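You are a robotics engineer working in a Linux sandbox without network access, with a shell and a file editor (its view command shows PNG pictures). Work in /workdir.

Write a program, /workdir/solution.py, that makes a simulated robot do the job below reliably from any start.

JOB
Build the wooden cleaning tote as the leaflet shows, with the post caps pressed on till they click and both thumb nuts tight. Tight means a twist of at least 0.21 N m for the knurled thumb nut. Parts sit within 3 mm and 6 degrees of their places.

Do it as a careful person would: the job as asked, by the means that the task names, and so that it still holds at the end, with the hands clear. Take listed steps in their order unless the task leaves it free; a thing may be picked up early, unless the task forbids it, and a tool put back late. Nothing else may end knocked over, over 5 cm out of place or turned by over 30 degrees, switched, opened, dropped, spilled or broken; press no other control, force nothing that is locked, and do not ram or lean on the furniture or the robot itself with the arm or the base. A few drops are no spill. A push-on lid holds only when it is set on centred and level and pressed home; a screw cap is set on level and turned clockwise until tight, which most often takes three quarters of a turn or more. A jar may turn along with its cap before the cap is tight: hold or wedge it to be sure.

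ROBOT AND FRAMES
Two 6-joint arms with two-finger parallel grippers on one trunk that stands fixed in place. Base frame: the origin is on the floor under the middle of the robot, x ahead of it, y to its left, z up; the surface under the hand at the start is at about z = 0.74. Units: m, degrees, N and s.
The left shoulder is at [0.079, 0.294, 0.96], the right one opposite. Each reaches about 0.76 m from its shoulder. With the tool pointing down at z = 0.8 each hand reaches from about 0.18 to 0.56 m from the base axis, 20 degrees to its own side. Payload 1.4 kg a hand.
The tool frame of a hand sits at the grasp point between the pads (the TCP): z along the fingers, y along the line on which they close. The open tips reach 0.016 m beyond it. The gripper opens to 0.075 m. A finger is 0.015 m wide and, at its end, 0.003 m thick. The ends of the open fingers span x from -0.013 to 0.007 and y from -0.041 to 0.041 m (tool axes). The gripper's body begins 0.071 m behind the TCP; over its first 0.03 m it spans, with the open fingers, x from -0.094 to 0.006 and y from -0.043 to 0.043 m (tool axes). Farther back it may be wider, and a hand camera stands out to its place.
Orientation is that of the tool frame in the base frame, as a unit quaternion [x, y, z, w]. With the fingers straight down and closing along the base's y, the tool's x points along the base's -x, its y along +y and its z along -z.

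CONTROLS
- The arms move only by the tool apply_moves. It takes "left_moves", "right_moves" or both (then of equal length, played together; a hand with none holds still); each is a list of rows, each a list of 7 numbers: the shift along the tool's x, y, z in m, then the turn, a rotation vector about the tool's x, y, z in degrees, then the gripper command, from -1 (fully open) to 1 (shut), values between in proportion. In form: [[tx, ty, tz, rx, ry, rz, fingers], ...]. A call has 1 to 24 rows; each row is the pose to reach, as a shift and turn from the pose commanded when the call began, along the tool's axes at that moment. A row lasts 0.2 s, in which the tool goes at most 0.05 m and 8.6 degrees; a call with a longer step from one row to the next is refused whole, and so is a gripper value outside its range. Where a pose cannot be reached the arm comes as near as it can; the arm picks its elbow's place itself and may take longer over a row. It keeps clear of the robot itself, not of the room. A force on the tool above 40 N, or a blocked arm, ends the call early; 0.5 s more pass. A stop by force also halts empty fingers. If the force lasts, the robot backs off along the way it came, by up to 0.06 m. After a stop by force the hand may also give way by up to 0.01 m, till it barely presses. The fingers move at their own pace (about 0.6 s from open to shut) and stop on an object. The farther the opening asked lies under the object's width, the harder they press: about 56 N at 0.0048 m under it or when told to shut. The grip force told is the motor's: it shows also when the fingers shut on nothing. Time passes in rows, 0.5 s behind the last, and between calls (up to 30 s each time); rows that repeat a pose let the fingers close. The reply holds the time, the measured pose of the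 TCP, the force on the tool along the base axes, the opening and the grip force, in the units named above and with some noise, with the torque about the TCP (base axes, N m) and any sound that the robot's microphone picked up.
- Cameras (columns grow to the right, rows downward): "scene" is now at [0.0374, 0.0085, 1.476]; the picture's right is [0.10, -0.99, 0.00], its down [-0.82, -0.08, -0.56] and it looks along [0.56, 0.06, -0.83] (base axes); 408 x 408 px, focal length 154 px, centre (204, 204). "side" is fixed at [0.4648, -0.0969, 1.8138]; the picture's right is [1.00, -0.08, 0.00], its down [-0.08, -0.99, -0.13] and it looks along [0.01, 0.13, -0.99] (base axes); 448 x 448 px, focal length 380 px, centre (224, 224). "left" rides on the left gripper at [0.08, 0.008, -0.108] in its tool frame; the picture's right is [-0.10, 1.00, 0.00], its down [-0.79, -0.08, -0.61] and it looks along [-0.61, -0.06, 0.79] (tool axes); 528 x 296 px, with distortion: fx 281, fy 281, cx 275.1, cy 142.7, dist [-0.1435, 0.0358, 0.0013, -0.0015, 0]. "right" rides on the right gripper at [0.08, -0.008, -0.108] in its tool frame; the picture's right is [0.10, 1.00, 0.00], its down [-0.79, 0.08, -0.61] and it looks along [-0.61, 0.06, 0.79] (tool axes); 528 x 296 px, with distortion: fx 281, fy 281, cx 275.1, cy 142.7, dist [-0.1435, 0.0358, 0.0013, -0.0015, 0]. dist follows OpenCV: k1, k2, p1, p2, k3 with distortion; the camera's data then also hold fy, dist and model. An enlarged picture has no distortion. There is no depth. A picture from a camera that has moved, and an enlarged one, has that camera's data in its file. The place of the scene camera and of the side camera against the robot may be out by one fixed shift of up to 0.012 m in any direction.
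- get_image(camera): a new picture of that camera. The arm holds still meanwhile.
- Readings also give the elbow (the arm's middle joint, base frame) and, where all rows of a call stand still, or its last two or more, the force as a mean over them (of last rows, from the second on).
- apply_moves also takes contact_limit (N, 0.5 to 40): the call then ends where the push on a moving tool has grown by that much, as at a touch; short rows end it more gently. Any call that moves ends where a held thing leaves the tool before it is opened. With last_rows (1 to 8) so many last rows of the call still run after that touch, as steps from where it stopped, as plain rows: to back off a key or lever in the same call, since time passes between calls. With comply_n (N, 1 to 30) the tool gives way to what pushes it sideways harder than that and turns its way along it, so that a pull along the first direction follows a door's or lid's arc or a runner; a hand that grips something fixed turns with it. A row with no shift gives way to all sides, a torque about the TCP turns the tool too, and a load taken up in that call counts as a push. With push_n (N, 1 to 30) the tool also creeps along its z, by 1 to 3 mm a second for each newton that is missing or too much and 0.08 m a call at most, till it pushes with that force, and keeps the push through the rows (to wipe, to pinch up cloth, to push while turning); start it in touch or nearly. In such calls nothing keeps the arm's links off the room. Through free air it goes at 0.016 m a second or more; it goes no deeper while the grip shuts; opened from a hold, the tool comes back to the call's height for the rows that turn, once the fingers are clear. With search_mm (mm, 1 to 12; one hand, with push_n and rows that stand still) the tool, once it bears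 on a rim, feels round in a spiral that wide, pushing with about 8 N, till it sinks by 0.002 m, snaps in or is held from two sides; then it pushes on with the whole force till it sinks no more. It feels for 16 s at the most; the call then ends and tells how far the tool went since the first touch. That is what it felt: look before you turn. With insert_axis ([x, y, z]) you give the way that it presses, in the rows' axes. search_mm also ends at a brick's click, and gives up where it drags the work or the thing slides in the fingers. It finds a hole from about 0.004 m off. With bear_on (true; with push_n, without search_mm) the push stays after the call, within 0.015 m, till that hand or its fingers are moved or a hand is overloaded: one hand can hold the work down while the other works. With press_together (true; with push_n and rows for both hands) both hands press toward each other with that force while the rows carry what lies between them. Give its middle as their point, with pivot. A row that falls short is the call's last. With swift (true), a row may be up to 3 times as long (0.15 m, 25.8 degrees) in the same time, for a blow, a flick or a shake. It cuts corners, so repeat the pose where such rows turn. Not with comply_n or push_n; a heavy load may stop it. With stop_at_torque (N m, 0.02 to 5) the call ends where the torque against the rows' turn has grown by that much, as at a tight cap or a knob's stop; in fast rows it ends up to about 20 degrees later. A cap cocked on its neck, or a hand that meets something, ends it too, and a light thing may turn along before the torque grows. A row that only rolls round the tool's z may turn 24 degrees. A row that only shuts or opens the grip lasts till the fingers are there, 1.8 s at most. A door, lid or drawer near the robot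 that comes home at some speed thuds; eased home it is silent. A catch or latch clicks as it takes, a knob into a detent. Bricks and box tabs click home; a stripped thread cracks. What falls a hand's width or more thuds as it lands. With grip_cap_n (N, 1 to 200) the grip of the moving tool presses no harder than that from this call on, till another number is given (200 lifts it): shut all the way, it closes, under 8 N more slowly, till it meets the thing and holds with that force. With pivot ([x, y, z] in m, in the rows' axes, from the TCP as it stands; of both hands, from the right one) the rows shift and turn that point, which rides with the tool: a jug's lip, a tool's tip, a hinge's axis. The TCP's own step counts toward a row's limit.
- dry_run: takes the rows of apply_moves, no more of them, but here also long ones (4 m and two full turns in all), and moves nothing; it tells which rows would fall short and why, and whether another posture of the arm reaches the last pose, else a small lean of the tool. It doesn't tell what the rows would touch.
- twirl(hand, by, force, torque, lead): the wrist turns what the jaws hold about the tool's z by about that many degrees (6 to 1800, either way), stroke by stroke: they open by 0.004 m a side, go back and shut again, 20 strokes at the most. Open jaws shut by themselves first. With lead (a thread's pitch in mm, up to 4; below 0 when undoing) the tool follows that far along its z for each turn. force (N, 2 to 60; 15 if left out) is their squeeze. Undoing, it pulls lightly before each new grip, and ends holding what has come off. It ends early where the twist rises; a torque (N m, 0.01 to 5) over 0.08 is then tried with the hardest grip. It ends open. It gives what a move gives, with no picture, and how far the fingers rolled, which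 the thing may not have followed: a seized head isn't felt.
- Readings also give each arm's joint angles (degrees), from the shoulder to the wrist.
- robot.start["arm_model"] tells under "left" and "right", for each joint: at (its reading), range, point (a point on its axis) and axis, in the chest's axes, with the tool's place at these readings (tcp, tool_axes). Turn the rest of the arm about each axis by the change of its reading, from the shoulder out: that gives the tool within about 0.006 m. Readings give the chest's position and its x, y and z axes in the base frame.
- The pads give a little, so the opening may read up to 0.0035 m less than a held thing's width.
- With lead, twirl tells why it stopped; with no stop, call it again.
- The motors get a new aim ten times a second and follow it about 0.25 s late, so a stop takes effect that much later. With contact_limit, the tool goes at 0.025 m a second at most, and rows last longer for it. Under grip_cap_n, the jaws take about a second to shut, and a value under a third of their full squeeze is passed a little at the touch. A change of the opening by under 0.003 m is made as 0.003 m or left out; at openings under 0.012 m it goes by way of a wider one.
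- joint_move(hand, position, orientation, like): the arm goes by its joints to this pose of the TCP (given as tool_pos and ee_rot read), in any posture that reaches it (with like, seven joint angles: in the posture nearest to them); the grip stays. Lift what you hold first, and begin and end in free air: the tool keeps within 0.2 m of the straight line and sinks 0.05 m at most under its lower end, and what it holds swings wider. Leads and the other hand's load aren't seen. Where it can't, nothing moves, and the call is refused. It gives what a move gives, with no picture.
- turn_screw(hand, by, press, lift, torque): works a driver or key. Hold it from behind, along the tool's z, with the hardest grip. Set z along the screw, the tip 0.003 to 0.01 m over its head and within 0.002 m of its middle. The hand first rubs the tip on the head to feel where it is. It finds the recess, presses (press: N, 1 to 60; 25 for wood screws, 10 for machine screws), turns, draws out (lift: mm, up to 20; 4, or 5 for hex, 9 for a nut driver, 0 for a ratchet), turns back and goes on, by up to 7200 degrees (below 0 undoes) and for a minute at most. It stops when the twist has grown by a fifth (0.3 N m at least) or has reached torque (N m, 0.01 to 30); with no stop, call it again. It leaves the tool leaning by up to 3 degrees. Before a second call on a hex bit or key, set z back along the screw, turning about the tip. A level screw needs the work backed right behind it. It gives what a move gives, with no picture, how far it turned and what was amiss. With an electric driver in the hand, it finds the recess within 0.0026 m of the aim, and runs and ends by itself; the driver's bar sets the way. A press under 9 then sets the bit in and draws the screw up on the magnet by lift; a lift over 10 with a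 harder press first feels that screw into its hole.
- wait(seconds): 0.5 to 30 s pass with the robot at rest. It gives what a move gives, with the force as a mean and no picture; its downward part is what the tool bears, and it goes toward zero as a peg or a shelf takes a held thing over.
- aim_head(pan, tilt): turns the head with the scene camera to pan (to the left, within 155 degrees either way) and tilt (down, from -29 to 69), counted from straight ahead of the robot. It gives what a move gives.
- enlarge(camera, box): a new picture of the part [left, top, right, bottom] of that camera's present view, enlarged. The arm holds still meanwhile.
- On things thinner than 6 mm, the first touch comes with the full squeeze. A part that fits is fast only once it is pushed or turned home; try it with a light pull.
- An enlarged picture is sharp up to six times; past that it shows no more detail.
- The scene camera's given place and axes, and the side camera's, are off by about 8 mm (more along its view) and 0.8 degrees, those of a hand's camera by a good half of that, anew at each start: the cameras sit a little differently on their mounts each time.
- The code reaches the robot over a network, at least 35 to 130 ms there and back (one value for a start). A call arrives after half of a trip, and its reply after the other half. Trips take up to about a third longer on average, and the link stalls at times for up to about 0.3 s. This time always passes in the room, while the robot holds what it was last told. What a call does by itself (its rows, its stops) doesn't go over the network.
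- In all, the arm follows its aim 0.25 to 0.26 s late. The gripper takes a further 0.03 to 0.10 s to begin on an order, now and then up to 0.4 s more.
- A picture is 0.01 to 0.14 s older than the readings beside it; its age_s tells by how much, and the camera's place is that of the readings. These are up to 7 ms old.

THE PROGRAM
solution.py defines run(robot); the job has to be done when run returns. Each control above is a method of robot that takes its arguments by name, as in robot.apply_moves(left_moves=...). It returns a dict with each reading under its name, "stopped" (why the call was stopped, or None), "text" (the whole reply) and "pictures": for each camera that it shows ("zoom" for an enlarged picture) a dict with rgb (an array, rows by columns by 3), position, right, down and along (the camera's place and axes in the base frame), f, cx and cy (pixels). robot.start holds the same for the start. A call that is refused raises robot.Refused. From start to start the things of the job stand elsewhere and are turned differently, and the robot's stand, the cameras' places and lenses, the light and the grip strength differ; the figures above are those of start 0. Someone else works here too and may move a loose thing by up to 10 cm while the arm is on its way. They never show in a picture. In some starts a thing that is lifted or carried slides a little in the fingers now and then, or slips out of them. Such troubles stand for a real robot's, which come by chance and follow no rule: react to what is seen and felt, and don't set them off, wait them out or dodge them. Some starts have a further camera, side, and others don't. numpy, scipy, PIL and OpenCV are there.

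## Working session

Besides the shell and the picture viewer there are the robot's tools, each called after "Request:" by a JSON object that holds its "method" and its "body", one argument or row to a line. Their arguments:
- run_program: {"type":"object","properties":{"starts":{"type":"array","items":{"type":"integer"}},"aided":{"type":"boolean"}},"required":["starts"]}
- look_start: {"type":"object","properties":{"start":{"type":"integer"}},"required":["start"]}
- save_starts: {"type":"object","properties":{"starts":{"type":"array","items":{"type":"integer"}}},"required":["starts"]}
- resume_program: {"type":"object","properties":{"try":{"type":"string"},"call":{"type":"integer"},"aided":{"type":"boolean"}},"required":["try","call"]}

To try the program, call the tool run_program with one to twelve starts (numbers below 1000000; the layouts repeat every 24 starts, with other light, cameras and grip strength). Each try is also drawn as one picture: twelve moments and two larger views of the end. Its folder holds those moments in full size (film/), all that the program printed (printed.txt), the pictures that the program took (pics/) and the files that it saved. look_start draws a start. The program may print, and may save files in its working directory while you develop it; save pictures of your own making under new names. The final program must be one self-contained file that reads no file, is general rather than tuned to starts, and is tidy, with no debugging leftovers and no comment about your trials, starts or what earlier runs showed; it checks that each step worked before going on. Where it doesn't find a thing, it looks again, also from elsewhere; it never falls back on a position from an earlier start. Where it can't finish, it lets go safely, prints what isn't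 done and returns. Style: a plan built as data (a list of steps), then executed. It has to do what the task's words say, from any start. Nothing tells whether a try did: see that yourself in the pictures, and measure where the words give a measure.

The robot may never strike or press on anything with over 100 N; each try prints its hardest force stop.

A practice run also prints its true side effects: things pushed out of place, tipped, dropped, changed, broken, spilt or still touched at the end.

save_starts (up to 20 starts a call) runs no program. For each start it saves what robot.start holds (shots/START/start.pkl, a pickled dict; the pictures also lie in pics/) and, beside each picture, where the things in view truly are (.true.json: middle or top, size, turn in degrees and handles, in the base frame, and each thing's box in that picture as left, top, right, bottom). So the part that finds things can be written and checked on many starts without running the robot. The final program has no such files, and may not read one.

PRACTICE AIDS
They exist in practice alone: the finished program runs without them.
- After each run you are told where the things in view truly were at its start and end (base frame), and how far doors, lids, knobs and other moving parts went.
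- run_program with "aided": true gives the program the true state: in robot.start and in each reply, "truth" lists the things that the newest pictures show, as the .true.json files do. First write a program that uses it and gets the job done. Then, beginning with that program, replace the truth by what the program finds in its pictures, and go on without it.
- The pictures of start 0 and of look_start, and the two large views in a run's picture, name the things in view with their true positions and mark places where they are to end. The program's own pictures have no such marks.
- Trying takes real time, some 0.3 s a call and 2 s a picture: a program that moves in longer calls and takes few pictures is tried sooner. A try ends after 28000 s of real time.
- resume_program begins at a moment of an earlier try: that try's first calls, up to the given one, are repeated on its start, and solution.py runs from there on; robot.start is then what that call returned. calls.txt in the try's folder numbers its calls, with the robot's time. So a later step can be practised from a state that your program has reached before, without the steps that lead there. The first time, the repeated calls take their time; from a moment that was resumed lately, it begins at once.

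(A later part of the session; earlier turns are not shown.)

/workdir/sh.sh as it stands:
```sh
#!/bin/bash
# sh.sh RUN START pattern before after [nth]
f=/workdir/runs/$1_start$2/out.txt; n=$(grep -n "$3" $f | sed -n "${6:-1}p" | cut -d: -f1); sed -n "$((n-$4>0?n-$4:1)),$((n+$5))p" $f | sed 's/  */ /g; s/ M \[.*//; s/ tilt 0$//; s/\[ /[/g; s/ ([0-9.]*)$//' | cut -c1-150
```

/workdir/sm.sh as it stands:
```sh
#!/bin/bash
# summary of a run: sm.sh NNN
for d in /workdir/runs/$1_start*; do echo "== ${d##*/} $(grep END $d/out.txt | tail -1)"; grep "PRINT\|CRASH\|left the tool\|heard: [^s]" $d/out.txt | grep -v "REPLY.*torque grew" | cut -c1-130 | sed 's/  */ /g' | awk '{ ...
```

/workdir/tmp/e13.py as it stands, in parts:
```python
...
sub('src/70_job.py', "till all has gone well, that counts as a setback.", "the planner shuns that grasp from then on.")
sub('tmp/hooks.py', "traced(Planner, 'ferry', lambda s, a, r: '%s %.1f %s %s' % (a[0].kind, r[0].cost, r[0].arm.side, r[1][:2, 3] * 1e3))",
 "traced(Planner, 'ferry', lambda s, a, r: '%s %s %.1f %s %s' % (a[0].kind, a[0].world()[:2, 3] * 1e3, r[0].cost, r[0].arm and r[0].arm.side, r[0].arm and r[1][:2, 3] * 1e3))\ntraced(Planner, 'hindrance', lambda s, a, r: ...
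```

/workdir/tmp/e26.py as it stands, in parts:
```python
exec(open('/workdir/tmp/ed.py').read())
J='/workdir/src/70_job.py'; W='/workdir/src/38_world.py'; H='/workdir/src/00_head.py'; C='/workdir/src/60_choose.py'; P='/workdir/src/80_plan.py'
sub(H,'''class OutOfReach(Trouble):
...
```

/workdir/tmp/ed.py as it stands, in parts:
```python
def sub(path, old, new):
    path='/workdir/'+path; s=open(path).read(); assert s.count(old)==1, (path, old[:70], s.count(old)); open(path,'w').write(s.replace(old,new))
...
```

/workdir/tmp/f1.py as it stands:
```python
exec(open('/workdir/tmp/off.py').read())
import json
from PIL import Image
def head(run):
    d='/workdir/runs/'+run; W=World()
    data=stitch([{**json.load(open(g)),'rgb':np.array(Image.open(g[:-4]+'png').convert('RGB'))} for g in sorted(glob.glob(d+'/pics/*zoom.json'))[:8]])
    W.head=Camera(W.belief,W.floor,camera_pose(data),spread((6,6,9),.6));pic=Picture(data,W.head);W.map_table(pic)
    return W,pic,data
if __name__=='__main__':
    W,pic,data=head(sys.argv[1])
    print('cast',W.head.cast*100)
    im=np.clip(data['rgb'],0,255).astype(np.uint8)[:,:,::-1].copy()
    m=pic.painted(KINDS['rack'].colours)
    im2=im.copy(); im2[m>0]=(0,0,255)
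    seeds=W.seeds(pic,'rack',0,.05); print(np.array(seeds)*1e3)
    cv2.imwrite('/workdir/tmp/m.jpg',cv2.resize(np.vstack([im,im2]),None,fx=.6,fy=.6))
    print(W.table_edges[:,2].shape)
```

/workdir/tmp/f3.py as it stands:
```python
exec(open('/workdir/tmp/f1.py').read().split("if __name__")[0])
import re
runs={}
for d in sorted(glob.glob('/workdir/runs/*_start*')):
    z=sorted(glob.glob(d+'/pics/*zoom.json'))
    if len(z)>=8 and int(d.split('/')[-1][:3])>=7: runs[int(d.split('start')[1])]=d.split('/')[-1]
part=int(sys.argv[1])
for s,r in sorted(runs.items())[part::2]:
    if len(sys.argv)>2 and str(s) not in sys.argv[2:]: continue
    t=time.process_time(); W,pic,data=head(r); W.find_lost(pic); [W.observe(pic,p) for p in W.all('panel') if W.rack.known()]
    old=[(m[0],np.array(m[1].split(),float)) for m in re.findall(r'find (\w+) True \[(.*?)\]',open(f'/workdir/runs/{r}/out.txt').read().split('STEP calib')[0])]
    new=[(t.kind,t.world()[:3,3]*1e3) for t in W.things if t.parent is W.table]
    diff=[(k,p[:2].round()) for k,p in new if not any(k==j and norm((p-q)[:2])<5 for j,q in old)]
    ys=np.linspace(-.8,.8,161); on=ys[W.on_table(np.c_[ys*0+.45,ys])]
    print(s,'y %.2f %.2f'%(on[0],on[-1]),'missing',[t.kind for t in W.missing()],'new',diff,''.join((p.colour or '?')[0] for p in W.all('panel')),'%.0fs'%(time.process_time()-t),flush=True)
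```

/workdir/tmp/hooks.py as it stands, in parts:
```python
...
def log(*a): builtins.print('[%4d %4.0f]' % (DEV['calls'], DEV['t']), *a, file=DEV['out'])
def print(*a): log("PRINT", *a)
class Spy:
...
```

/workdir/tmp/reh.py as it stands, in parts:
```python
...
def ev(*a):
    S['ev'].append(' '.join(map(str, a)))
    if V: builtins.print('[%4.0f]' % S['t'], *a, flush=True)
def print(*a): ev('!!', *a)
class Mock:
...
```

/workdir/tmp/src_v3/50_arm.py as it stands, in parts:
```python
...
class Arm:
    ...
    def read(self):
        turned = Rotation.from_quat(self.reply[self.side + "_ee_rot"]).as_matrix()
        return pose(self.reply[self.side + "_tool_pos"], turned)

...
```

```bash
cd /workdir && sed -i "s#'/workdir/src/#'src/#g" tmp/e26.py && python3 tmp/e26.py && grep -n "RACK_SEATS\|\.tries\b" src/* tmp/reh.py tmp/f1.py tmp/f3.py tmp/off.py; python3 - <<'EOF'
exec(open('/workdir/tmp/ed.py').read())
sub('tmp/hooks.py','def print(*a): log("PRINT", *a)','def print(*a): log("PRINT", *a, traceback.format_exc() if isinstance(sys.exc_info()[1], ValueError) else "")')
sub('tmp/reh.py',"def print(*a): ev('!!', *a)","def print(*a): ev('!!', *a, 'CRASH ' + traceback.format_exc() if isinstance(sys.exc_info()[1], ValueError) else '')")
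EOF
./build.sh tmp/hooks.py; (OMP_NUM_THREADS=1 python3 tmp/reh.py 0 3 5 13 > tmp/r1.txt 2>&1 &  OMP_NUM_THREADS=1 python3 tmp/reh.py 1 7 12 17 > tmp/r2.txt 2>&1; wait); cat tmp/r1.txt tmp/r2.txt
```

```text
built 2630
0 OK   t 944 cpu 38 maxcost 2.4 putdowns 6 hauls ['b'] strokes ['30', '22']
3 OK   t 823 cpu 30 maxcost 2.6 putdowns 2 hauls ['b'] strokes ['16', '31']
5 OK   t 873 cpu 34 maxcost 1.5 putdowns 3 hauls ['b'] strokes ['24', '31']
13 OK   t 900 cpu 50 maxcost 1.7 putdowns 6 hauls ['b', 'b'] strokes ['31', '31']
1 OK   t 1018 cpu 44 maxcost 1.8 putdowns 6 hauls ['r', 'b', 'r'] strokes ['24', '31']
7 OK   t 1085 cpu 47 maxcost 2.0 putdowns 9 hauls ['r', 'b', 'r'] strokes ['31', '30']
12 OK   t 945 cpu 33 maxcost 1.7 putdowns 5 hauls ['r', 'b', 'r'] strokes ['31', '31']
17 OK   t 923 cpu 34 maxcost 2.8 putdowns 5 hauls ['r', 'b', 'r'] strokes ['21', '31']
```

```bash
cd /workdir && rm -rf tmp/src_v4 && cp -r src tmp/src_v4 && df -h /workdir | tail -1 && du -sh runs
```

```text
/dev/vda        252G  5.9G   76G   8% /
4.5G	runs
```

Request:
{"method": "run_program", "body": {
  "starts": [45,46,61,65,24,25,26,27,29,30,31,32]
}}

```text
start 45: the program ran to its end; ended at 1828 s after 1198 calls; force stops 0; side effects: none; picture: runs/026_start45/film.png
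truly, at the start (base frame, m): tote base middle [0.514, 0.082, 0.834], turned 102.0 degrees; grooved post middle [0.443, -0.296, 0.78], turned -63.0 degrees; grooved post middle [0.708, 0.07, 0.78], turned -134.0 degrees; grooved post middle [0.573, -0.271, 0.78], turned 76.0 degrees; grooved post middle [0.55, -0.418, 0.78], turned 161.0 degrees; tote panel middle [0.394, 0.336, 0.783], turned -79.0 degrees; tote panel middle [0.461, 0.349, 0.783], turned -79.0 degrees; tote panel middle [0.494, 0.356, 0.783], turned -79.0 degrees; tote panel middle [0.594, 0.376, 0.783], turned -79.0 degrees; tote panel middle [0.427, 0.342, 0.783], turned -79.0 degrees; tote panel middle [0.561, 0.369, 0.783], turned -79.0 degrees; tote panel middle [0.527, 0.362, 0.783], turned -79.0 degrees; handle bar middle [0.364, 0.045, 0.747], turned 166.0 degrees; post cap middle [0.463, -0.212, 0.751], turned 146.0 degrees; post cap middle [0.618, -0.44, 0.751], turned 60.0 degrees; post cap middle [0.562, -0.124, 0.751], turned -111.0 degrees
truly, at the end (base frame, m): tote base middle [0.369, 0.063, 0.834], turned 86.0 degrees; grooved post middle [0.416, -0.051, 0.79], turned -4.0 degrees; grooved post middle [0.323, 0.176, 0.79], turned 176.0 degrees; grooved post middle [0.432, 0.168, 0.79], turned 87.0 degrees; grooved post middle [0.306, -0.042, 0.79], turned 176.0 degrees; tote panel middle [0.319, 0.122, 0.792], turned -95.0 degrees; tote panel middle [0.31, 0.012, 0.792], turned 86.0 degrees; tote panel middle [0.42, 0.004, 0.792], turned 86.0 degrees; tote panel middle [0.429, 0.113, 0.792], turned -94.0 degrees; tote panel middle [0.361, -0.046, 0.792], turned -4.0 degrees; tote panel middle [0.378, 0.172, 0.792], turned -4.0 degrees; tote panel middle [0.369, 0.063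, 0.792], turned 175.0 degrees; handle bar middle [0.369, 0.063, 0.912], turned -94.0 degrees; post cap middle [0.306, -0.043, 0.841], turned -53.0 degrees; post cap middle [0.322, 0.177, 0.841], turned 131.0 degrees; post cap middle [0.432, 0.169, 0.841], turned -10.0 degrees

start 46: the program ran to its end; ended at 1863 s after 1153 calls; force stops 0; side effects: none; picture: runs/026_start46/film.png
truly, at the start (base frame, m): tote base middle [0.482, 0.034, 0.834], turned -83.0 degrees; grooved post middle [0.24, 0.074, 0.78], turned -13.0 degrees; grooved post middle [0.372, -0.259, 0.78], turned 165.0 degrees; grooved post middle [0.265, -0.056, 0.78], turned 94.0 degrees; grooved post middle [0.281, -0.234, 0.78], turned -52.0 degrees; tote panel middle [0.445, 0.326, 0.783], turned -111.0 degrees; tote panel middle [0.509, 0.302, 0.783], turned -111.0 degrees; tote panel middle [0.541, 0.29, 0.783], turned -111.0 degrees; tote panel middle [0.636, 0.255, 0.783], turned -111.0 degrees; tote panel middle [0.477, 0.314, 0.783], turned -111.0 degrees; tote panel middle [0.604, 0.267, 0.783], turned -111.0 degrees; tote panel middle [0.573, 0.279, 0.783], turned -111.0 degrees; handle bar middle [0.341, 0.089, 0.747], turned 176.0 degrees; post cap middle [0.323, -0.358, 0.751], turned 176.0 degrees; post cap middle [0.456, -0.331, 0.751], turned -144.0 degrees; post cap middle [0.277, -0.157, 0.751], turned 3.0 degrees
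truly, at the end (base frame, m): tote base middle [0.397, 0.081, 0.834], turned -100.0 degrees; grooved post middle [0.324, -0.017, 0.79], turned 80.0 degrees; grooved post middle [0.361, 0.199, 0.79], turned 171.0 degrees; grooved post middle [0.433, -0.036, 0.79], turned 82.0 degrees; grooved post middle [0.469, 0.18, 0.79], turned -99.0 degrees; tote panel middle [0.46, 0.126, 0.792], turned -100.0 degrees; tote panel middle [0.333, 0.037, 0.792], turned 80.0 degrees; tote panel middle [0.442, 0.019, 0.792], turned 80.0 degrees; tote panel middle [0.352, 0.144, 0.792], turned 80.0 degrees; tote panel middle [0.416, 0.189, 0.792], turned 170.0 degrees; tote panel middle [0.378, -0.027, 0.792], turned 170.0 degrees; tote panel middle [0.397, 0.082, 0.792], turned 170.0 degrees; handle bar middle [0.397, 0.082, 0.912], turned -100.0 degrees; post cap middle [0.469, 0.181, 0.841], turned 105.0 degrees; post cap middle [0.361, 0.199, 0.841], turned 71.0 degrees; post cap middle [0.433, -0.036, 0.841], turned -82.0 degrees

start 61: the program ran to its end; ended at 1967 s after 1159 calls; force stops 0; side effects: none; picture: runs/026_start61/film.png
truly, at the start (base frame, m): tote base middle [0.324, 0.115, 0.834], turned -92.0 degrees; grooved post middle [0.295, -0.147, 0.78], turned 55.0 degrees; grooved post middle [0.342, -0.267, 0.78], turned 140.0 degrees; grooved post middle [0.207, -0.225, 0.78], turned -89.0 degrees; grooved post middle [0.414, -0.36, 0.78], turned -147.0 degrees; tote panel middle [0.28, 0.429, 0.783], turned -93.0 degrees; tote panel middle [0.348, 0.425, 0.783], turned -93.0 degrees; tote panel middle [0.382, 0.424, 0.783], turned -93.0 degrees; tote panel middle [0.484, 0.419, 0.783], turned -93.0 degrees; tote panel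 middle [0.314, 0.427, 0.783], turned -93.0 degrees; tote panel middle [0.45, 0.42, 0.783], turned -93.0 degrees; tote panel middle [0.416, 0.422, 0.783], turned -93.0 degrees; handle bar middle [0.238, 0.324, 0.747], turned 94.0 degrees; post cap middle [0.195, -0.042, 0.751], turned 46.0 degrees; post cap middle [0.353, -0.077, 0.751], turned -117.0 degrees; post cap middle [0.295, -0.09, 0.751], turned -148.0 degrees
truly, at the end (base frame, m): tote base middle [0.408, 0.153, 0.834], turned -93.0 degrees; grooved post middle [0.457, 0.041, 0.79], turned 88.0 degrees; grooved post middle [0.348, 0.045, 0.79], turned 88.0 degrees; grooved post middle [0.468, 0.26, 0.79], turned -93.0 degrees; grooved post middle [0.358, 0.265, 0.79], turned -3.0 degrees; tote panel middle [0.465, 0.205, 0.792], turned -93.0 degrees; tote panel middle [0.351, 0.101, 0.792], turned 88.0 degrees; tote panel middle [0.46, 0.096, 0.792], turned 88.0 degrees; tote panel middle [0.356, 0.21, 0.792], turned -93.0 degrees; tote panel middle [0.414, 0.262, 0.792], turned 177.0 degrees; tote panel middle [0.403, 0.043, 0.792], turned 177.0 degrees; tote panel middle [0.407, 0.153, 0.792], turned 177.0 degrees; handle bar middle [0.407, 0.152, 0.912], turned 87.0 degrees; post cap middle [0.358, 0.265, 0.841], turned -13.0 degrees; post cap middle [0.457, 0.04, 0.841], turned 76.0 degrees; post cap middle [0.348, 0.046, 0.841], turned 136.0 degrees

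start 65: the program ran to its end; ended at 1491 s after 987 calls; force stops 6, the hardest at 50 N; side effects: none; picture: runs/026_start65/film.png
truly, at the start (base frame, m): tote base middle [0.472, 0.1, 0.834], turned 87.0 degrees; grooved post middle [0.631, 0.08, 0.78], turned -101.0 degrees; grooved post middle [0.439, -0.283, 0.78], turned -54.0 degrees; grooved post middle [0.478, -0.11, 0.78], turned -6.0 degrees; grooved post middle [0.354, -0.408, 0.78], turned 105.0 degrees; tote panel middle [0.37, 0.3, 0.783], turned -73.0 degrees; tote panel middle [0.435, 0.32, 0.783], turned -73.0 degrees; tote panel middle [0.468, 0.33, 0.783], turned -73.0 degrees; tote panel middle [0.565, 0.36, 0.783], turned -73.0 degrees; tote panel middle [0.403, 0.31, 0.783], turned -73.0 degrees; tote panel middle [0.533, 0.35, 0.783], turned -73.0 degrees; tote panel middle [0.5, 0.34, 0.783], turned -73.0 degrees; handle bar middle [0.312, 0.071, 0.747], turned 42.0 degrees; post cap middle [0.353, -0.314, 0.751], turned 160.0 degrees; post cap middle [0.449, -0.182, 0.751], turned -17.0 degrees; post cap middle [0.378, -0.139, 0.751], turned 120.0 degrees
truly, at the end (base frame, m): tote base middle [0.278, 0.006, 0.834], turned 62.0 degrees; grooved post middle [0.276, -0.118, 0.79], turned -118.0 degrees; grooved post middle [0.28, 0.128, 0.79], turned -27.0 degrees; grooved post middle [0.377, 0.078, 0.79], turned 153.0 degrees; grooved post middle [0.178, -0.067, 0.79], turned 62.0 degrees; tote panel middle [0.204, -0.018, 0.792], turned -117.0 degrees; tote panel middle [0.351, 0.029, 0.792], turned -118.0 degrees; tote panel middle [0.255, 0.079, 0.792], turned -118.0 degrees; tote panel middle [0.302, -0.069, 0.792], turned -117.0 degrees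; tote panel middle [0.328, 0.103, 0.792], turned -27.0 degrees; tote panel middle [0.227, -0.092, 0.792], turned -28.0 degrees; tote panel middle [0.277, 0.006, 0.792], turned -28.0 degrees; handle bar middle [0.278, 0.005, 0.912], turned 62.0 degrees; post cap middle [0.178, -0.066, 0.841], turned -122.0 degrees; post cap middle [0.28, 0.129, 0.841], turned 31.0 degrees; post cap middle [0.377, 0.078, 0.841], turned 77.0 degrees

start 24: the program ran to its end; ended at 1890 s after 1164 calls; force stops 0; side effects: none; picture: runs/026_start24/film.png
truly, at the start (base frame, m): tote base middle [0.555, 0.2, 0.834], turned 174.0 degrees; grooved post middle [0.477, -0.415, 0.78], turned -153.0 degrees; grooved post middle [0.426, 0.074, 0.78], turned 12.0 degrees; grooved post middle [0.38, -0.199, 0.78], turned 14.0 degrees; grooved post middle [0.405, -0.099, 0.78], turned -70.0 degrees; tote panel middle [0.352, 0.427, 0.783], turned -106.0 degrees; tote panel middle [0.417, 0.408, 0.783], turned -106.0 degrees; tote panel middle [0.45, 0.399, 0.783], turned -106.0 degrees; tote panel middle [0.548, 0.37, 0.783], turned -106.0 degrees; tote panel middle [0.385, 0.418, 0.783], turned -106.0 degrees; tote panel middle [0.515, 0.38, 0.783], turned -106.0 degrees; tote panel middle [0.483, 0.389, 0.783], turned -106.0 degrees; handle bar middle [0.355, 0.063, 0.747], turned -12.0 degrees; post cap middle [0.572, -0.044, 0.751], turned -98.0 degrees; post cap middle [0.323, -0.157, 0.751], turned 132.0 degrees; post cap middle [0.522, 0.03, 0.751], turned -33.0 degrees
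truly, at the end (base frame, m): tote base middle [0.365, 0.075, 0.834], turned -96.0 degrees; grooved post middle [0.408, -0.041, 0.79], turned -96.0 degrees; grooved post middle [0.323, 0.189, 0.79], turned -96.0 degrees; grooved post middle [0.299, -0.03, 0.79], turned -6.0 degrees; grooved post middle [0.431, 0.178, 0.79], turned -96.0 degrees; tote panel middle [0.305, 0.025, 0.792], turned 84.0 degrees; tote panel middle [0.425, 0.124, 0.792], turned 84.0 degrees; tote panel middle [0.317, 0.135, 0.792], turned 84.0 degrees; tote panel middle [0.414, 0.015, 0.792], turned 84.0 degrees; tote panel middle [0.377, 0.183, 0.792], turned 174.0 degrees; tote panel middle [0.354, -0.036, 0.792], turned 174.0 degrees; tote panel middle [0.366, 0.075, 0.792], turned 174.0 degrees; handle bar middle [0.365, 0.074, 0.912], turned 84.0 degrees; post cap middle [0.409, -0.041, 0.841], turned 16.0 degrees; post cap middle [0.322, 0.19, 0.841], turned -159.0 degrees; post cap middle [0.431, 0.178, 0.841], turned -69.0 degrees

start 25: the program ran to its end; ended at 1738 s after 1095 calls; force stops 0; side effects: none; picture: runs/026_start25/film.png
truly, at the start (base frame, m): tote base middle [0.486, 0.09, 0.834], turned 86.0 degrees; grooved post middle [0.408, -0.159, 0.78], turned 142.0 degrees; grooved post middle [0.432, -0.236, 0.78], turned 118.0 degrees; grooved post middle [0.322, -0.232, 0.78], turned -141.0 degrees; grooved post middle [0.498, -0.184, 0.78], turned 175.0 degrees; tote panel middle [0.423, 0.412, 0.783], turned -95.0 degrees; tote panel middle [0.491, 0.407, 0.783], turned -95.0 degrees; tote panel middle [0.525, 0.404, 0.783], turned -95.0 degrees; tote panel middle [0.627, 0.396, 0.783], turned -95.0 degrees; tote panel middle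 [0.457, 0.409, 0.783], turned -95.0 degrees; tote panel middle [0.593, 0.398, 0.783], turned -95.0 degrees; tote panel middle [0.559, 0.401, 0.783], turned -95.0 degrees; handle bar middle [0.36, 0.233, 0.747], turned -174.0 degrees; post cap middle [0.268, -0.244, 0.751], turned 22.0 degrees; post cap middle [0.522, -0.126, 0.751], turned -98.0 degrees; post cap middle [0.546, -0.176, 0.751], turned 121.0 degrees
truly, at the end (base frame, m): tote base middle [0.386, 0.089, 0.834], turned 85.0 degrees; grooved post middle [0.34, 0.203, 0.79], turned 85.0 degrees; grooved post middle [0.431, -0.025, 0.79], turned 85.0 degrees; grooved post middle [0.45, 0.194, 0.79], turned -94.0 degrees; grooved post middle [0.323, -0.016, 0.79], turned 85.0 degrees; tote panel middle [0.327, 0.038, 0.792], turned 85.0 degrees; tote panel middle [0.446, 0.139, 0.792], turned -95.0 degrees; tote panel middle [0.336, 0.148, 0.792], turned -95.0 degrees; tote panel middle [0.437, 0.029, 0.792], turned 85.0 degrees; tote panel middle [0.396, 0.198, 0.792], turned 175.0 degrees; tote panel middle [0.377, -0.021, 0.792], turned 175.0 degrees; tote panel middle [0.386, 0.089, 0.792], turned 176.0 degrees; handle bar middle [0.386, 0.088, 0.912], turned -95.0 degrees; post cap middle [0.449, 0.194, 0.841], turned 1.0 degrees; post cap middle [0.432, -0.025, 0.841], turned 93.0 degrees; post cap middle [0.322, -0.016, 0.841], turned 86.0 degrees

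start 26: the program ran to its end; ended at 1558 s after 980 calls; force stops 0; side effects: none; picture: runs/026_start26/film.png
truly, at the start (base frame, m): tote base middle [0.399, -0.01, 0.834], turned 89.0 degrees; grooved post middle [0.323, -0.423, 0.78], turned -146.0 degrees; grooved post middle [0.384, -0.198, 0.78], turned 112.0 degrees; grooved post middle [0.253, -0.213, 0.78], turned 57.0 degrees; grooved post middle [0.354, -0.252, 0.78], turned 90.0 degrees; tote panel middle [0.33, 0.225, 0.783], turned -90.0 degrees; tote panel middle [0.398, 0.225, 0.783], turned -90.0 degrees; tote panel middle [0.432, 0.225, 0.783], turned -90.0 degrees; tote panel middle [0.534, 0.224, 0.783], turned -90.0 degrees; tote panel middle [0.364, 0.225, 0.783], turned -90.0 degrees; tote panel middle [0.5, 0.225, 0.783], turned -90.0 degrees; tote panel middle [0.466, 0.225, 0.783], turned -90.0 degrees; handle bar middle [0.626, -0.034, 0.747], turned -83.0 degrees; post cap middle [0.546, -0.406, 0.751], turned 32.0 degrees; post cap middle [0.252, -0.323, 0.751], turned 106.0 degrees; post cap middle [0.555, -0.295, 0.751], turned -140.0 degrees
truly, at the end (base frame, m): tote base middle [0.33, -0.007, 0.834], turned 89.0 degrees; grooved post middle [0.276, 0.104, 0.79], turned -179.0 degrees; grooved post middle [0.384, -0.117, 0.79], turned 89.0 degrees; grooved post middle [0.273, -0.116, 0.79], turned 89.0 degrees; grooved post middle [0.386, 0.103, 0.79], turned 0.0 degrees; tote panel middle [0.386, 0.048, 0.792], turned -90.0 degrees; tote panel middle [0.274, -0.061, 0.792], turned -91.0 degrees; tote panel middle [0.384, -0.062, 0.792], turned -91.0 degrees; tote panel middle [0.275, 0.049, 0.792], turned 89.0 degrees; tote panel middle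 [0.329, -0.116, 0.792], turned -1.0 degrees; tote panel middle [0.331, 0.104, 0.792], turned 179.0 degrees; tote panel middle [0.33, -0.006, 0.792], turned 179.0 degrees; handle bar middle [0.329, -0.007, 0.912], turned -91.0 degrees; post cap middle [0.276, 0.104, 0.841], turned 112.0 degrees; post cap middle [0.386, 0.103, 0.841], turned 75.0 degrees; post cap middle [0.273, -0.116, 0.841], turned -110.0 degrees

start 27: the program ran to its end; ended at 1644 s after 1083 calls; force stops 0; side effects: none; picture: runs/026_start27/film.png
truly, at the start (base frame, m): tote base middle [0.479, 0.013, 0.834], turned 95.0 degrees; grooved post middle [0.486, -0.489, 0.78], turned -111.0 degrees; grooved post middle [0.529, -0.252, 0.78], turned -130.0 degrees; grooved post middle [0.314, -0.208, 0.78], turned 140.0 degrees; grooved post middle [0.457, -0.2, 0.78], turned 98.0 degrees; tote panel middle [0.359, 0.313, 0.783], turned -102.0 degrees; tote panel middle [0.426, 0.299, 0.783], turned -102.0 degrees; tote panel middle [0.459, 0.292, 0.783], turned -102.0 degrees; tote panel middle [0.559, 0.27, 0.783], turned -102.0 degrees; tote panel middle [0.392, 0.306, 0.783], turned -102.0 degrees; tote panel middle [0.525, 0.277, 0.783], turned -102.0 degrees; tote panel middle [0.492, 0.285, 0.783], turned -102.0 degrees; handle bar middle [0.286, 0.026, 0.747], turned -142.0 degrees; post cap middle [0.431, -0.429, 0.751], turned 93.0 degrees; post cap middle [0.369, -0.353, 0.751], turned -153.0 degrees; post cap middle [0.269, -0.259, 0.751], turned -66.0 degrees
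truly, at the end (base frame, m): tote base middle [0.339, 0.004, 0.834], turned 96.0 degrees; grooved post middle [0.273, 0.108, 0.79], turned -84.0 degrees; grooved post middle [0.382, 0.118, 0.79], turned -84.0 degrees; grooved post middle [0.296, -0.111, 0.79], turned -174.0 degrees; grooved post middle [0.405, -0.101, 0.79], turned -174.0 degrees; tote panel middle [0.388, 0.064, 0.792], turned 96.0 degrees; tote panel middle [0.29, -0.057, 0.792], turned 96.0 degrees; tote panel middle [0.399, -0.046, 0.792], turned 96.0 degrees; tote panel middle [0.279, 0.053, 0.792], turned 96.0 degrees; tote panel middle [0.327, 0.113, 0.792], turned -174.0 degrees; tote panel middle [0.35, -0.106, 0.792], turned -175.0 degrees; tote panel middle [0.339, 0.003, 0.792], turned -174.0 degrees; handle bar middle [0.339, 0.004, 0.912], turned -84.0 degrees; post cap middle [0.273, 0.108, 0.841], turned -96.0 degrees; post cap middle [0.296, -0.111, 0.841], turned 122.0 degrees; post cap middle [0.405, -0.1, 0.841], turned -151.0 degrees

start 29: the program ran to its end; ended at 1579 s after 1011 calls; force stops 0; side effects: none; picture: runs/026_start29/film.png
truly, at the start (base frame, m): tote base middle [0.426, 0.154, 0.834], turned -89.0 degrees; grooved post middle [0.375, -0.326, 0.78], turned -78.0 degrees; grooved post middle [0.376, -0.096, 0.78], turned 69.0 degrees; grooved post middle [0.487, -0.244, 0.78], turned -103.0 degrees; grooved post middle [0.226, 0.013, 0.78], turned 45.0 degrees; tote panel middle [0.285, 0.366, 0.783], turned -92.0 degrees; tote panel middle [0.353, 0.363, 0.783], turned -92.0 degrees; tote panel middle [0.387, 0.362, 0.783], turned -92.0 degrees; tote panel middle [0.489, 0.357, 0.783], turned -92.0 degrees; tote panel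 middle [0.319, 0.365, 0.783], turned -92.0 degrees; tote panel middle [0.455, 0.359, 0.783], turned -92.0 degrees; tote panel middle [0.421, 0.36, 0.783], turned -92.0 degrees; handle bar middle [0.252, 0.146, 0.747], turned -1.0 degrees; post cap middle [0.495, -0.368, 0.751], turned -49.0 degrees; post cap middle [0.378, -0.425, 0.751], turned -33.0 degrees; post cap middle [0.472, -0.056, 0.751], turned 149.0 degrees
truly, at the end (base frame, m): tote base middle [0.37, 0.121, 0.834], turned -105.0 degrees; grooved post middle [0.345, 0.241, 0.79], turned 75.0 degrees; grooved post middle [0.396, 0.0, 0.79], turned 166.0 degrees; grooved post middle [0.29, 0.028, 0.79], turned 165.0 degrees; grooved post middle [0.452, 0.213, 0.79], turned 77.0 degrees; tote panel middle [0.332, 0.188, 0.792], turned -105.0 degrees; tote panel middle [0.304, 0.082, 0.792], turned 75.0 degrees; tote panel middle [0.41, 0.054, 0.792], turned 76.0 degrees; tote panel middle [0.438, 0.159, 0.792], turned -105.0 degrees; tote panel middle [0.343, 0.014, 0.792], turned 165.0 degrees; tote panel middle [0.398, 0.226, 0.792], turned 165.0 degrees; tote panel middle [0.37, 0.121, 0.792], turned 165.0 degrees; handle bar middle [0.37, 0.121, 0.912], turned 75.0 degrees; post cap middle [0.452, 0.213, 0.841], turned 87.0 degrees; post cap middle [0.345, 0.241, 0.841], turned -107.0 degrees; post cap middle [0.396, 0.0, 0.841], turned -30.0 degrees

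start 30: the program ran to its end; ended at 1040 s after 671 calls; force stops 0; side effects: none; picture: runs/026_start30/film.png
truly, at the start (base frame, m): tote base middle [0.411, 0.065, 0.834], turned 91.0 degrees; grooved post middle [0.24, -0.094, 0.78], turned 67.0 degrees; grooved post middle [0.397, -0.15, 0.78], turned -76.0 degrees; grooved post middle [0.48, -0.214, 0.78], turned 70.0 degrees; grooved post middle [0.264, -0.146, 0.78], turned -64.0 degrees; tote panel middle [0.302, 0.358, 0.783], turned -100.0 degrees; tote panel middle [0.369, 0.346, 0.783], turned -100.0 degrees; tote panel middle [0.402, 0.34, 0.783], turned -100.0 degrees; tote panel middle [0.503, 0.323, 0.783], turned -100.0 degrees; tote panel middle [0.335, 0.352, 0.783], turned -100.0 degrees; tote panel middle [0.469, 0.328, 0.783], turned -100.0 degrees; tote panel middle [0.436, 0.334, 0.783], turned -100.0 degrees; handle bar middle [0.26, 0.051, 0.747], turned -21.0 degrees; post cap middle [0.187, -0.088, 0.751], turned -24.0 degrees; post cap middle [0.494, -0.405, 0.751], turned -136.0 degrees; post cap middle [0.43, -0.21, 0.751], turned 166.0 degrees
truly, at the end (base frame, m): tote base middle [0.393, 0.1, 0.834], turned 62.0 degrees; grooved post middle [0.292, 0.029, 0.79], turned -28.0 degrees; grooved post middle [0.39, -0.022, 0.79], turned -117.0 degrees; grooved post middle [0.397, 0.223, 0.79], turned -118.0 degrees; grooved post middle [0.494, 0.171, 0.79], turned 153.0 degrees; tote panel middle [0.371, 0.174, 0.792], turned -119.0 degrees; tote panel middle [0.318, 0.077, 0.792], turned 62.0 degrees; tote panel middle [0.416, 0.026, 0.792], turned 62.0 degrees; tote panel middle [0.468, 0.122, 0.792], turned -118.0 degrees; tote panel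 middle [0.341, 0.003, 0.792], turned 152.0 degrees; tote panel middle [0.445, 0.196, 0.792], turned 152.0 degrees; tote panel middle [0.394, 0.1, 0.792], turned 152.0 degrees; handle bar middle [0.341, -0.165, 0.747], turned 0.0 degrees; post cap middle [0.187, -0.088, 0.751], turned -24.0 degrees; post cap middle [0.494, 0.172, 0.841], turned -133.0 degrees; post cap middle [0.39, -0.022, 0.841], turned -162.0 degrees

start 31: the program ran to its end; ended at 1988 s after 1260 calls; force stops 0; side effects: none; picture: runs/026_start31/film.png
truly, at the start (base frame, m): tote base middle [0.521, 0.039, 0.834], turned -91.0 degrees; grooved post middle [0.362, -0.265, 0.78], turned 122.0 degrees; grooved post middle [0.485, -0.135, 0.78], turned 37.0 degrees; grooved post middle [0.504, -0.291, 0.78], turned -89.0 degrees; grooved post middle [0.357, 0.024, 0.78], turned -103.0 degrees; tote panel middle [0.463, 0.339, 0.783], turned -76.0 degrees; tote panel middle [0.528, 0.356, 0.783], turned -76.0 degrees; tote panel middle [0.561, 0.364, 0.783], turned -76.0 degrees; tote panel middle [0.66, 0.39, 0.783], turned -76.0 degrees; tote panel middle [0.496, 0.347, 0.783], turned -76.0 degrees; tote panel middle [0.627, 0.381, 0.783], turned -76.0 degrees; tote panel middle [0.594, 0.373, 0.783], turned -76.0 degrees; handle bar middle [0.36, 0.198, 0.747], turned -136.0 degrees; post cap middle [0.431, -0.246, 0.751], turned 172.0 degrees; post cap middle [0.616, -0.306, 0.751], turned 80.0 degrees; post cap middle [0.32, 0.086, 0.751], turned -154.0 degrees
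truly, at the end (base frame, m): tote base middle [0.359, 0.119, 0.834], turned -94.0 degrees; grooved post middle [0.42, 0.226, 0.79], turned 87.0 degrees; grooved post middle [0.297, 0.013, 0.79], turned 86.0 degrees; grooved post middle [0.311, 0.232, 0.79], turned -94.0 degrees; grooved post middle [0.406, 0.006, 0.79], turned -3.0 degrees; tote panel middle [0.417, 0.17, 0.792], turned -93.0 degrees; tote panel middle [0.301, 0.068, 0.792], turned 87.0 degrees; tote panel middle [0.41, 0.061, 0.792], turned -94.0 degrees; tote panel middle [0.308, 0.178, 0.792], turned -94.0 degrees; tote panel middle [0.352, 0.009, 0.792], turned -4.0 degrees; tote panel middle [0.366, 0.229, 0.792], turned -4.0 degrees; tote panel middle [0.359, 0.119, 0.792], turned -4.0 degrees; handle bar middle [0.359, 0.12, 0.912], turned -94.0 degrees; post cap middle [0.406, 0.006, 0.841], turned 138.0 degrees; post cap middle [0.311, 0.232, 0.841], turned 77.0 degrees; post cap middle [0.297, 0.013, 0.841], turned -129.0 degrees

start 32: the program ran to its end; ended at 1833 s after 1120 calls; force stops 0; side effects: none; picture: runs/026_start32/film.png
truly, at the start (base frame, m): tote base middle [0.554, 0.162, 0.834], turned -21.0 degrees; grooved post middle [0.354, -0.047, 0.78], turned 14.0 degrees; grooved post middle [0.464, -0.19, 0.78], turned 19.0 degrees; grooved post middle [0.506, -0.345, 0.78], turned -76.0 degrees; grooved post middle [0.284, -0.413, 0.78], turned 30.0 degrees; tote panel middle [0.31, 0.356, 0.783], turned -78.0 degrees; tote panel middle [0.376, 0.37, 0.783], turned -78.0 degrees; tote panel middle [0.41, 0.377, 0.783], turned -78.0 degrees; tote panel middle [0.51, 0.397, 0.783], turned -78.0 degrees; tote panel middle [0.343, 0.363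, 0.783], turned -78.0 degrees; tote panel middle [0.476, 0.39, 0.783], turned -78.0 degrees; tote panel middle [0.443, 0.383, 0.783], turned -78.0 degrees; handle bar middle [0.298, 0.099, 0.747], turned -9.0 degrees; post cap middle [0.267, -0.187, 0.751], turned -145.0 degrees; post cap middle [0.349, -0.388, 0.751], turned -43.0 degrees; post cap middle [0.41, -0.287, 0.751], turned 61.0 degrees
truly, at the end (base frame, m): tote base middle [0.379, 0.119, 0.834], turned -97.0 degrees; grooved post middle [0.419, 0.003, 0.79], turned 84.0 degrees; grooved post middle [0.311, 0.017, 0.79], turned -8.0 degrees; grooved post middle [0.448, 0.221, 0.79], turned 173.0 degrees; grooved post middle [0.339, 0.235, 0.79], turned -7.0 degrees; tote panel middle [0.441, 0.166, 0.792], turned 82.0 degrees; tote panel middle [0.318, 0.072, 0.792], turned 83.0 degrees; tote panel middle [0.426, 0.058, 0.792], turned 83.0 degrees; tote panel middle [0.332, 0.18, 0.792], turned -98.0 degrees; tote panel middle [0.365, 0.01, 0.792], turned -7.0 degrees; tote panel middle [0.393, 0.228, 0.792], turned -7.0 degrees; tote panel middle [0.379, 0.119, 0.792], turned 173.0 degrees; handle bar middle [0.378, 0.12, 0.912], turned -97.0 degrees; post cap middle [0.42, 0.003, 0.841], turned 97.0 degrees; post cap middle [0.338, 0.235, 0.841], turned -19.0 degrees; post cap middle [0.311, 0.017, 0.841], turned 39.0 degrees
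```

```bash
cd /workdir && ./sm.sh 026 16 2>&1 | cut -c1-170
```

```text
== 026_start24 [1164 1890] END real 3140 cpu 226
[ 492 759] PRINT put in the white side panel 4: the panel does not go in 
[ 675 1008] PRINT put in the post cap 2: the cap did not stay where it was set down 
[1164 1890] PRINT The tote is built. 
== 026_start25 [1095 1738] END real 2987 cpu 222
[1095 1738] PRINT The tote is built. 
== 026_start26 [ 980 1558] END real 2740 cpu 198
[ 513 761] PRINT put in the post cap 2: something has been moved 
[ 980 1558] PRINT The tote is built. 
== 026_start27 [1083 1644] END real 2895 cpu 205
[ 634 896] PRINT put in the post cap 3: the cap did not stay where it was set down 
[1083 1644] PRINT The tote is built. 
== 026_start29 [1011 1579] END real 2733 cpu 203
[1011 1579] PRINT The tote is built. 
== 026_start30 [ 671 1040] END real 1747 cpu 154
[ 657 1018] PRINT put in the post cap 4: a cap is out of reach 
[ 671 1040] PRINT Not done: put in the post cap 4; put in the handle bar; screw on the thumb nut 1; screw on the thumb nut 2; put 
== 026_start31 [1260 1988] END real 3268 cpu 263
[ 164 281] PRINT set the base within reach: the base has to be gripped anew 
[ 539 796] PRINT put in the white side panel 4: the panel stands otherwise than was thought 
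[ 613 896] PRINT put in the blue end panel 2: the panel stands otherwise than was thought 
[ 861 1270] PRINT put in the handle bar: the bar does not go in 
[1260 1988] PRINT The tote is built. 
== 026_start32 [1120 1833] END real 2992 cpu 236
[ 639 968] PRINT put in the post cap 3: something has been moved 
[ 904 1414] PRINT screw on the thumb nut 1: the nut is hard to make out 
[ 954 1512] PRINT screw on the thumb nut 1: the nut does not run down its stud 
[1120 1833] PRINT The tote is built. 
== 026_start45 [1198 1828] END real 3086 cpu 240
[1198 1828] PRINT The tote is built. 
== 026_start46 [1153 1863] END real 3062 cpu 252
[ 82 148] PRINT set the base within reach: something has been moved 
[ 433 679] PRINT put in the white side panel 3: the panel stands otherwise than was thought 
[1153 1863] PRINT The tote is built. 
== 026_start61 [1159 1966] END real 3287 cpu 344
[ 242 412] PRINT lay out the parts that the tote would hem in: the nut is not as it was seen before 
[ 993 1660] PRINT screw on the thumb nut 2: the fingers do not get to the nut 
[1008 1682] REPLY apply_moves stopped in row 14 (right hand): the held thing left the tool; the commanded pose is now the measured
[1008 1682] PRINT screw on the thumb nut 2: the arm was stopped in row 14 (right hand): the held thing left the tool; the commande
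[1159 1966] PRINT The tote is built. 
== 026_start65 [ 987 1491] END real 2515 cpu 219
[ 132 212] PRINT put in the corner post 1: the post stands otherwise than was thought 
[ 349 561] PRINT put in the corner post 4: the post does not go in 
[ 876 1305] PRINT screw on the thumb nut 1: the arm is at the end of its reach 
[ 879 1310] PRINT screw on the thumb nut 1: the base is not where it was 
[ 955 1420] PRINT screw on the thumb nut 1: the base cannot be made out 
[ 958 1429] PRINT screw on the thumb nut 1: something holds the hand back 
[ 963 1439] PRINT screw on the thumb nut 1: the arm was stopped in row 2 (right hand): the force on the tool passed its limit at 5
[ 968 1449] PRINT screw on the thumb nut 1: the arm was stopped in row 2 (right hand): the force on the tool passed its limit at 4
[ 972 1458] PRINT put away the held part: the arm was stopped in row 7 (right hand): the force on the tool passed its limit at 41 
[ 976 1467] PRINT put away the held part: the arm was stopped in row 7 (right hand): the force on the tool passed its limit at 43 
[ 979 1472] PRINT set down the held part: the arm was stopped in row 7 (right hand): the force on the tool passed its limit at 45 
[ 983 1481] PRINT set down the held part: the arm was stopped in row 7 (right hand): the force on the tool passed its limit at 44 
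[ 987 1491] PRINT Not done: screw on the thumb nut 1; screw on the thumb nut 2; put the rack back; take the hands clear 
```

```bash
cd /workdir && ./sh.sh 026 65 "STEP screw on the thumb nut 1" 0 120
```

```text
[851 1260] STEP screw on the thumb nut 1 real 2099 cpu 182
[851 1260] carry 0.2 right
[851 1260] route room 40 mid 40 40 via [0 13 89 69 -6 -25 43 5 99 72 -3 -12]
[852 1266] swing l p[77. 515. 980.] q[84. -1. 105. 81. -2. -1.]
[852 1266] route room 40 mid 40 37 via [-58 26 95 77 1 22 -18 26 73 71 0 12]
[853 1272] swing r p[500. -297. 809.] q[-1. 52. 67. 58. -1. 16.]
[854 1272] see#319 nut True s0.79 e141 su5 tier0/1 yellow d [-3.2 -2.4 -0.7 -0.3 0.5 -0.1] 
[855 1272] see#320 nut True s0.74 e265 su3 tier0/1 yellow d [-0.5 -0.3 -0.1 -0. -0. -0. ] 
[856 1274] settle True [2.1 0.4 4.2]
[857 1276] settle True [-1.1 -0.2 0.5]
[858 1277] grip 26.5
[859 1277] see#321 nut True s0.74 e243 su1 tier0/3 yellow d [-1.7 0. -0.7 -0.2 -0.1 -0. ] 
[861 1280] see#322 nut True s0.74 e243 su0 tier0/3 yellow d [0. 0. -0.1 0.1 -0.1 -0. ] 
[861 1280] route room 40 mid 40 24 via [18 28 68 54 4 -27 37 12 79 61 2 -80]
[863 1288] .32 [-2.8 0.4 36.6] lag [1.1 1.6 -2.7] F [-2.2 -3. -2.8]
[863 1288] swing r p[289. 43. 977.] q[65. 26. 73. 79. 1. -105.]
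[864 1288] see#323 base True s0.68 e625 su15 tier0/3 white d [5.3 -2.3 3.8 0.3 -0.8 -1.4] 
[865 1288] see#324 nut True s0.76 e153 su3 tier0/3 yellow d [-0.3 -0. 0.5 0.1 -0.1 -0. ] 
[865 1288] see#325 base True s0.67 e835 su0 tier0/3 white d [0.1 -0.1 0.1 0.1 -0. -0. ] 
[866 1292] .3 [-0.3 1.5 26.8] lag [1.7 0.2 -1.1] F [-0.8 -1.8 -0.8]
[867 1293] .1 [0.2 0.6 26.1] lag [2. -0.1 -1.4] F [-0.8 -1.3 -1.7]
[867 1293] settle True [-0.6 0.3 0.6 -0.6 0.3 0.6]
[868 1294] .2 [1.6 -0.8 18.1] lag [-0.8 -1.4 -0.4] F [-1.6 -3. -1.7]
[869 1295] .1 [1.4 -0.8 18.3] lag [-1.5 -2.2 -1.1] F [-0.1 0.8 0.2]
[870 1296] .1 [0.5 0.6 14.9] lag [-0.6 -2.5 1.9] F [2.7 4.7 3.3]
[870 1296] settle True [-0.6 0.5 -2.6 -0.6 0.5 -2.6]
[871 1296] see#326 nut True s0.81 e171 su0 tier0/3 yellow d [-0.1 -0. 0.2 0. 0. 0. ] 
[871 1296] see#327 base True s0.65 e725 su1 tier0/3 white d [1.2 -1.5 0.5 -0.1 -0.2 -0.1] 
[871 1296] settle True [-0.5 0.2 1. -0.5 0.2 1. ]
[872 1298] .4 [-0.3 1.2 8.3] lag [-0.5 -2.2 0.5] F [2. 1.2 1.6]
[873 1300] .4 [-0. 0.9 8.3] lag [0.1 -2.3 -5.6] F [1.6 0.9 4.8]
[873 1300] lower nut True 8.3
[874 1303] .11 [-2.4 0.9 8.8] lag [1. 0.7 -2.7] F [-2.8 -8.2 -3.2]
[875 1303] .1 [-2.4 1.9 9.4] lag [1.2 -0.2 0.4] F [-4.7 -9.1 -6.4]
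[876 1305] REPLY apply_moves None ['right hand out of reach, approached as far as the arm can: row 4 (row 4: joint 4 at its end (1 is at the shoulder)
[876 1305] PRINT screw on the thumb nut 1: the arm is at the end of its reach 
[877 1306] recover missing []
[877 1306] route room 1 mid 36 24 via [58 22 65 76 -2 -35 64 17 73 77 -2 -63]
[878 1310] .17 [-1.8 0.7 43.1] lag [1.1 2.1 -8.3] F [-1. -2.7 -2.3]
[878 1310] swing r p[291. 46. 984.] q[65. 26. 71. 80. -0. -104.]
[879 1310] see#328 base False s0.21 e-127 su4 tier0/3 wood d [-1.3 3.2 -1.4 0.1 0.3 0.9] 
[879 1310] PRINT screw on the thumb nut 1: the base is not where it was 
[880 1312] recover missing []
[880 1312] ferry nut [291.9 45.9] 1.3 right [490. -110.]
[880 1312] route room 33 mid 34 40 via [50 32 66 58 8 -72 38 37 56 62 -1 -72]
[881 1317] swing r p[495. -105. 808.] q[30. 56. 60. 61. 0. -61.]
[882 1317] see#329 nut True s0.74 e240 su34 tier1/3 yellow d [-0.3 0.1 -1.8 0.1 -10.1 -0. ] 
[883 1320] settle True [0.2 -1.8 1.2 0.2 -1.7 1.2]
[885 1322] grip 49.9
[887 1324] see#330 nut True s0.83 e294 su1 tier0/1 yellow d [-0.9 -0.2 1.6 -0.3 -0. -0. ] 
[887 1324] carry 0.3 right
[887 1324] route room 33 mid 32 37 via [29 62 53 67 1 -60 26 55 63 59 -6 -63]
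[888 1327] swing r p[487. -114. 809.] q[25. 45. 78. 48. -13. -65.]
[889 1327] see#331 nut True s0.78 e143 su10 tier0/1 yellow d [0.6 -5.1 -0.1 -0.5 -0.1 -0.1] 
[889 1327] see#332 base False s0.15 e-226 su2 tier0/3 white d [1.2 0.3 0.5 0. -0. 0.7] 
[890 1327] see#333 nut True s0.79 e299 su2 tier0/1 yellow d [0.5 0.1 -0.1 0. -0.1 0. ] 
[892 1330] settle True [1.1 1.1 2.2]
[898 1337] settle False [0.1 0.7 0.4]
[899 1338] grip 26.0
[900 1338] see#334 nut True s0.80 e271 su2 tier0/3 yellow d [1.9 0. -1. 0.1 0. 0. ] 
[902 1341] see#335 nut True s0.83 e295 su0 tier0/3 yellow d [0.1 0. -0.1 -0. -0.1 0. ] 
[902 1341] route room 40 mid 40 24 via [20 36 69 79 -12 -83 38 25 58 79 -18 -70]
[903 1346] .20 [1.2 -1.2 38.3] lag [-0.1 -0.8 -3.8] F [-6. -10. -5.2]
[903 1346] swing r p[297. 46. 981.] q[58. 32. 62. 84. -14. -88.]
[904 1346] see#336 base False s0.19 e-95 su8 tier0/3 wood d [-3.4 6.8 -3.4 0.7 0.6 1. ] 
[904 1346] PRINT screw on the thumb nut 1: the base is not where it was 
[905 1348] recover missing []
[905 1348] route room 27 mid 25 24 via [56 35 57 87 -15 -89 56 35 58 87 -15 -89]
[906 1349] .1 [0.8 -0.6 35.5] lag [-0.5 -0.8 -1.1] F [-0.6 0.5 0. ]
[906 1349] swing r p[297. 46. 978.] q[58. 32. 62. 84. -15. -88.]
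[907 1349] see#337 base False s0.19 e-94 su7 tier0/2 wood d [0.7 6. -1.4 0.5 0.1 2. ] 
[907 1349] PRINT screw on the thumb nut 1: the base is not where it was 
[908 1351] recover missing []
[908 1351] ferry nut [293.7 47.6] 1.4 right [490. -35.]
[908 1351] route room 25 mid 40 27 via [49 37 46 79 -14 -63 32 39 55 57 -7 -80]
[909 1357] swing r p[491. -38. 810.] q[33. 56. 59. 55. -12. -57.]
[910 1357] see#338 nut True s0.84 e303 su0 tier0/3 yellow d [0. 0. -0. 0. -0. 0.] 
[911 1359] settle True [-0.4 0.4 2.3 -0.5 0.4 2.3]
[913 1361] grip 49.9
[915 1363] see#339 nut True s0.85 e302 su2 tier0/1 yellow d [-0.7 -1.7 1.8 -0.3 -0.4 -0.1] 
[915 1363] carry 0.3 right
[915 1363] route room 25 mid 23 23 via [31 59 56 58 -13 -58 31 59 56 57 -13 -58]
[916 1364] swing r p[490. -37. 810.] q[33. 55. 60. 54. -13. -57.]
[917 1364] see#340 nut True s0.81 e152 su0 tier0/1 yellow d [0.3 -0.1 -0.1 0. -0.2 0. ] 
[917 1364] see#341 base False s0.15 e-239 su8 tier0/3 white d [4. 2.7 1.9 0.2 -0.6 0.8] 
[918 1364] see#342 nut True s0.83 e321 su0 tier0/1 yellow d [-0.1 -0. 0. -0. 0. -0. ] 
[919 1367] settle True [-0.2 -0. 3. ]
[922 1371] settle True [0.3 -0.1 0.4]
[923 1373] grip 26.0
[924 1373] see#343 nut True s0.79 e270 su1 tier0/3 yellow d [0.9 -0. -0.9 -0.2 -0.1 -0. ] 
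[926 1375] see#344 nut True s0.84 e303 su0 tier0/3 yellow d [0.1 -0. -0.1 -0. -0.1 -0. ] 
[926 1375] route room 26 mid 40 24 via [26 36 46 79 -13 -76 45 39 46 62 -16 -66]
[927 1382] .24 [1.1 -1.9 35.1] lag [-1.1 -1.1 -0.3] F [2.3 2. 0.4]
[927 1382] swing r p[297. 47. 978.] q[58. 32. 62. 84. -15. -88.]
[928 1382] see#345 base False s0.19 e-97 su4 tier0/2 wood d [-1.2 5.3 -1.7 0.3 0.5 1.1] 
[928 1382] PRINT screw on the thumb nut 1: the base is not where it was 
[929 1383] recover missing []
[929 1383] route room 26 mid 25 24 via [56 35 57 88 -15 -89 56 35 57 88 -15 -89]
[930 1384] .1 [-0.8 -0.4 36.2] lag [-0.3 0.9 -1.6] F [-3.5 -4.3 -3.4]
[930 1384] swing r p[296. 45. 979.] q[58. 32. 62. 84. -15. -88.]
[931 1384] see#346 base False s0.21 e-75 su3 tier0/3 wood d [4.7 3.6 1.2 -0. -0.2 -0.1] 
[931 1384] PRINT screw on the thumb nut 1: the base is not where it was 
[932 1386] recover missing []
[932 1386] ferry nut [293.1 47.9] 1.3 right [490. -35.]
[932 1386] route room 27 mid 30 28 via [53 39 46 79 -18 -57 27 47 46 73 -12 -58]
[933 1392] swing r p[491. -36. 813.] q[33. 56. 58. 56. -13. -57.]
[934 1392] see#347 nut True s0.83 e301 su0 tier0/3 yellow d [0.1 -0. -0.1 0. -0.1 -0. ] 
[936 1395] settle True [0.6 0.2 0.7 0.6 0.2 0.7]
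[938 1397] grip 49.9
[940 1399] see#348 nut True s0.83 e289 su1 tier0/1 yellow d [-0.9 -1.2 1.5 -0.3 -0.3 -0.1] 
[940 1399] carry 0.3 right
[940 1399] route room 25 mid 30 37 via [31 58 58 54 -10 -43 31 57 60 51 -7 -28]
[941 1402] swing r p[489. -37. 809.] q[33. 53. 65. 45. -4. -12.]
[942 1402] see#349 nut True s0.83 e159 su3 tier0/1 yellow d [1.8 0.2 -0.7 -0. -0.2 0.1] 
[942 1402] see#350 base False s0.14 e-359 su6 tier0/3 white d [2.4 0.3 1.5 -0.8 -0.2 0.2] 
[943 1402] see#351 nut True s0.78 e290 su1 tier0/1 yellow d [-0.2 0.1 0.1 -0.1 0. 0. ] 
[944 1405] settle True [1. 0.2 3.4]
[948 1410] settle True [-0.1 -0.6 0. ]
[949 1412] grip 26.7
[950 1412] see#352 nut True s0.71 e233 su1 tier0/3 yellow d [-0.5 0.1 -0.8 0.3 -0.1 -0. ] 
[952 1414] see#353 nut True s0.81 e292 su0 tier0/3 yellow d [0.1 0. -0. 0.1 -0. 0. ] 
```

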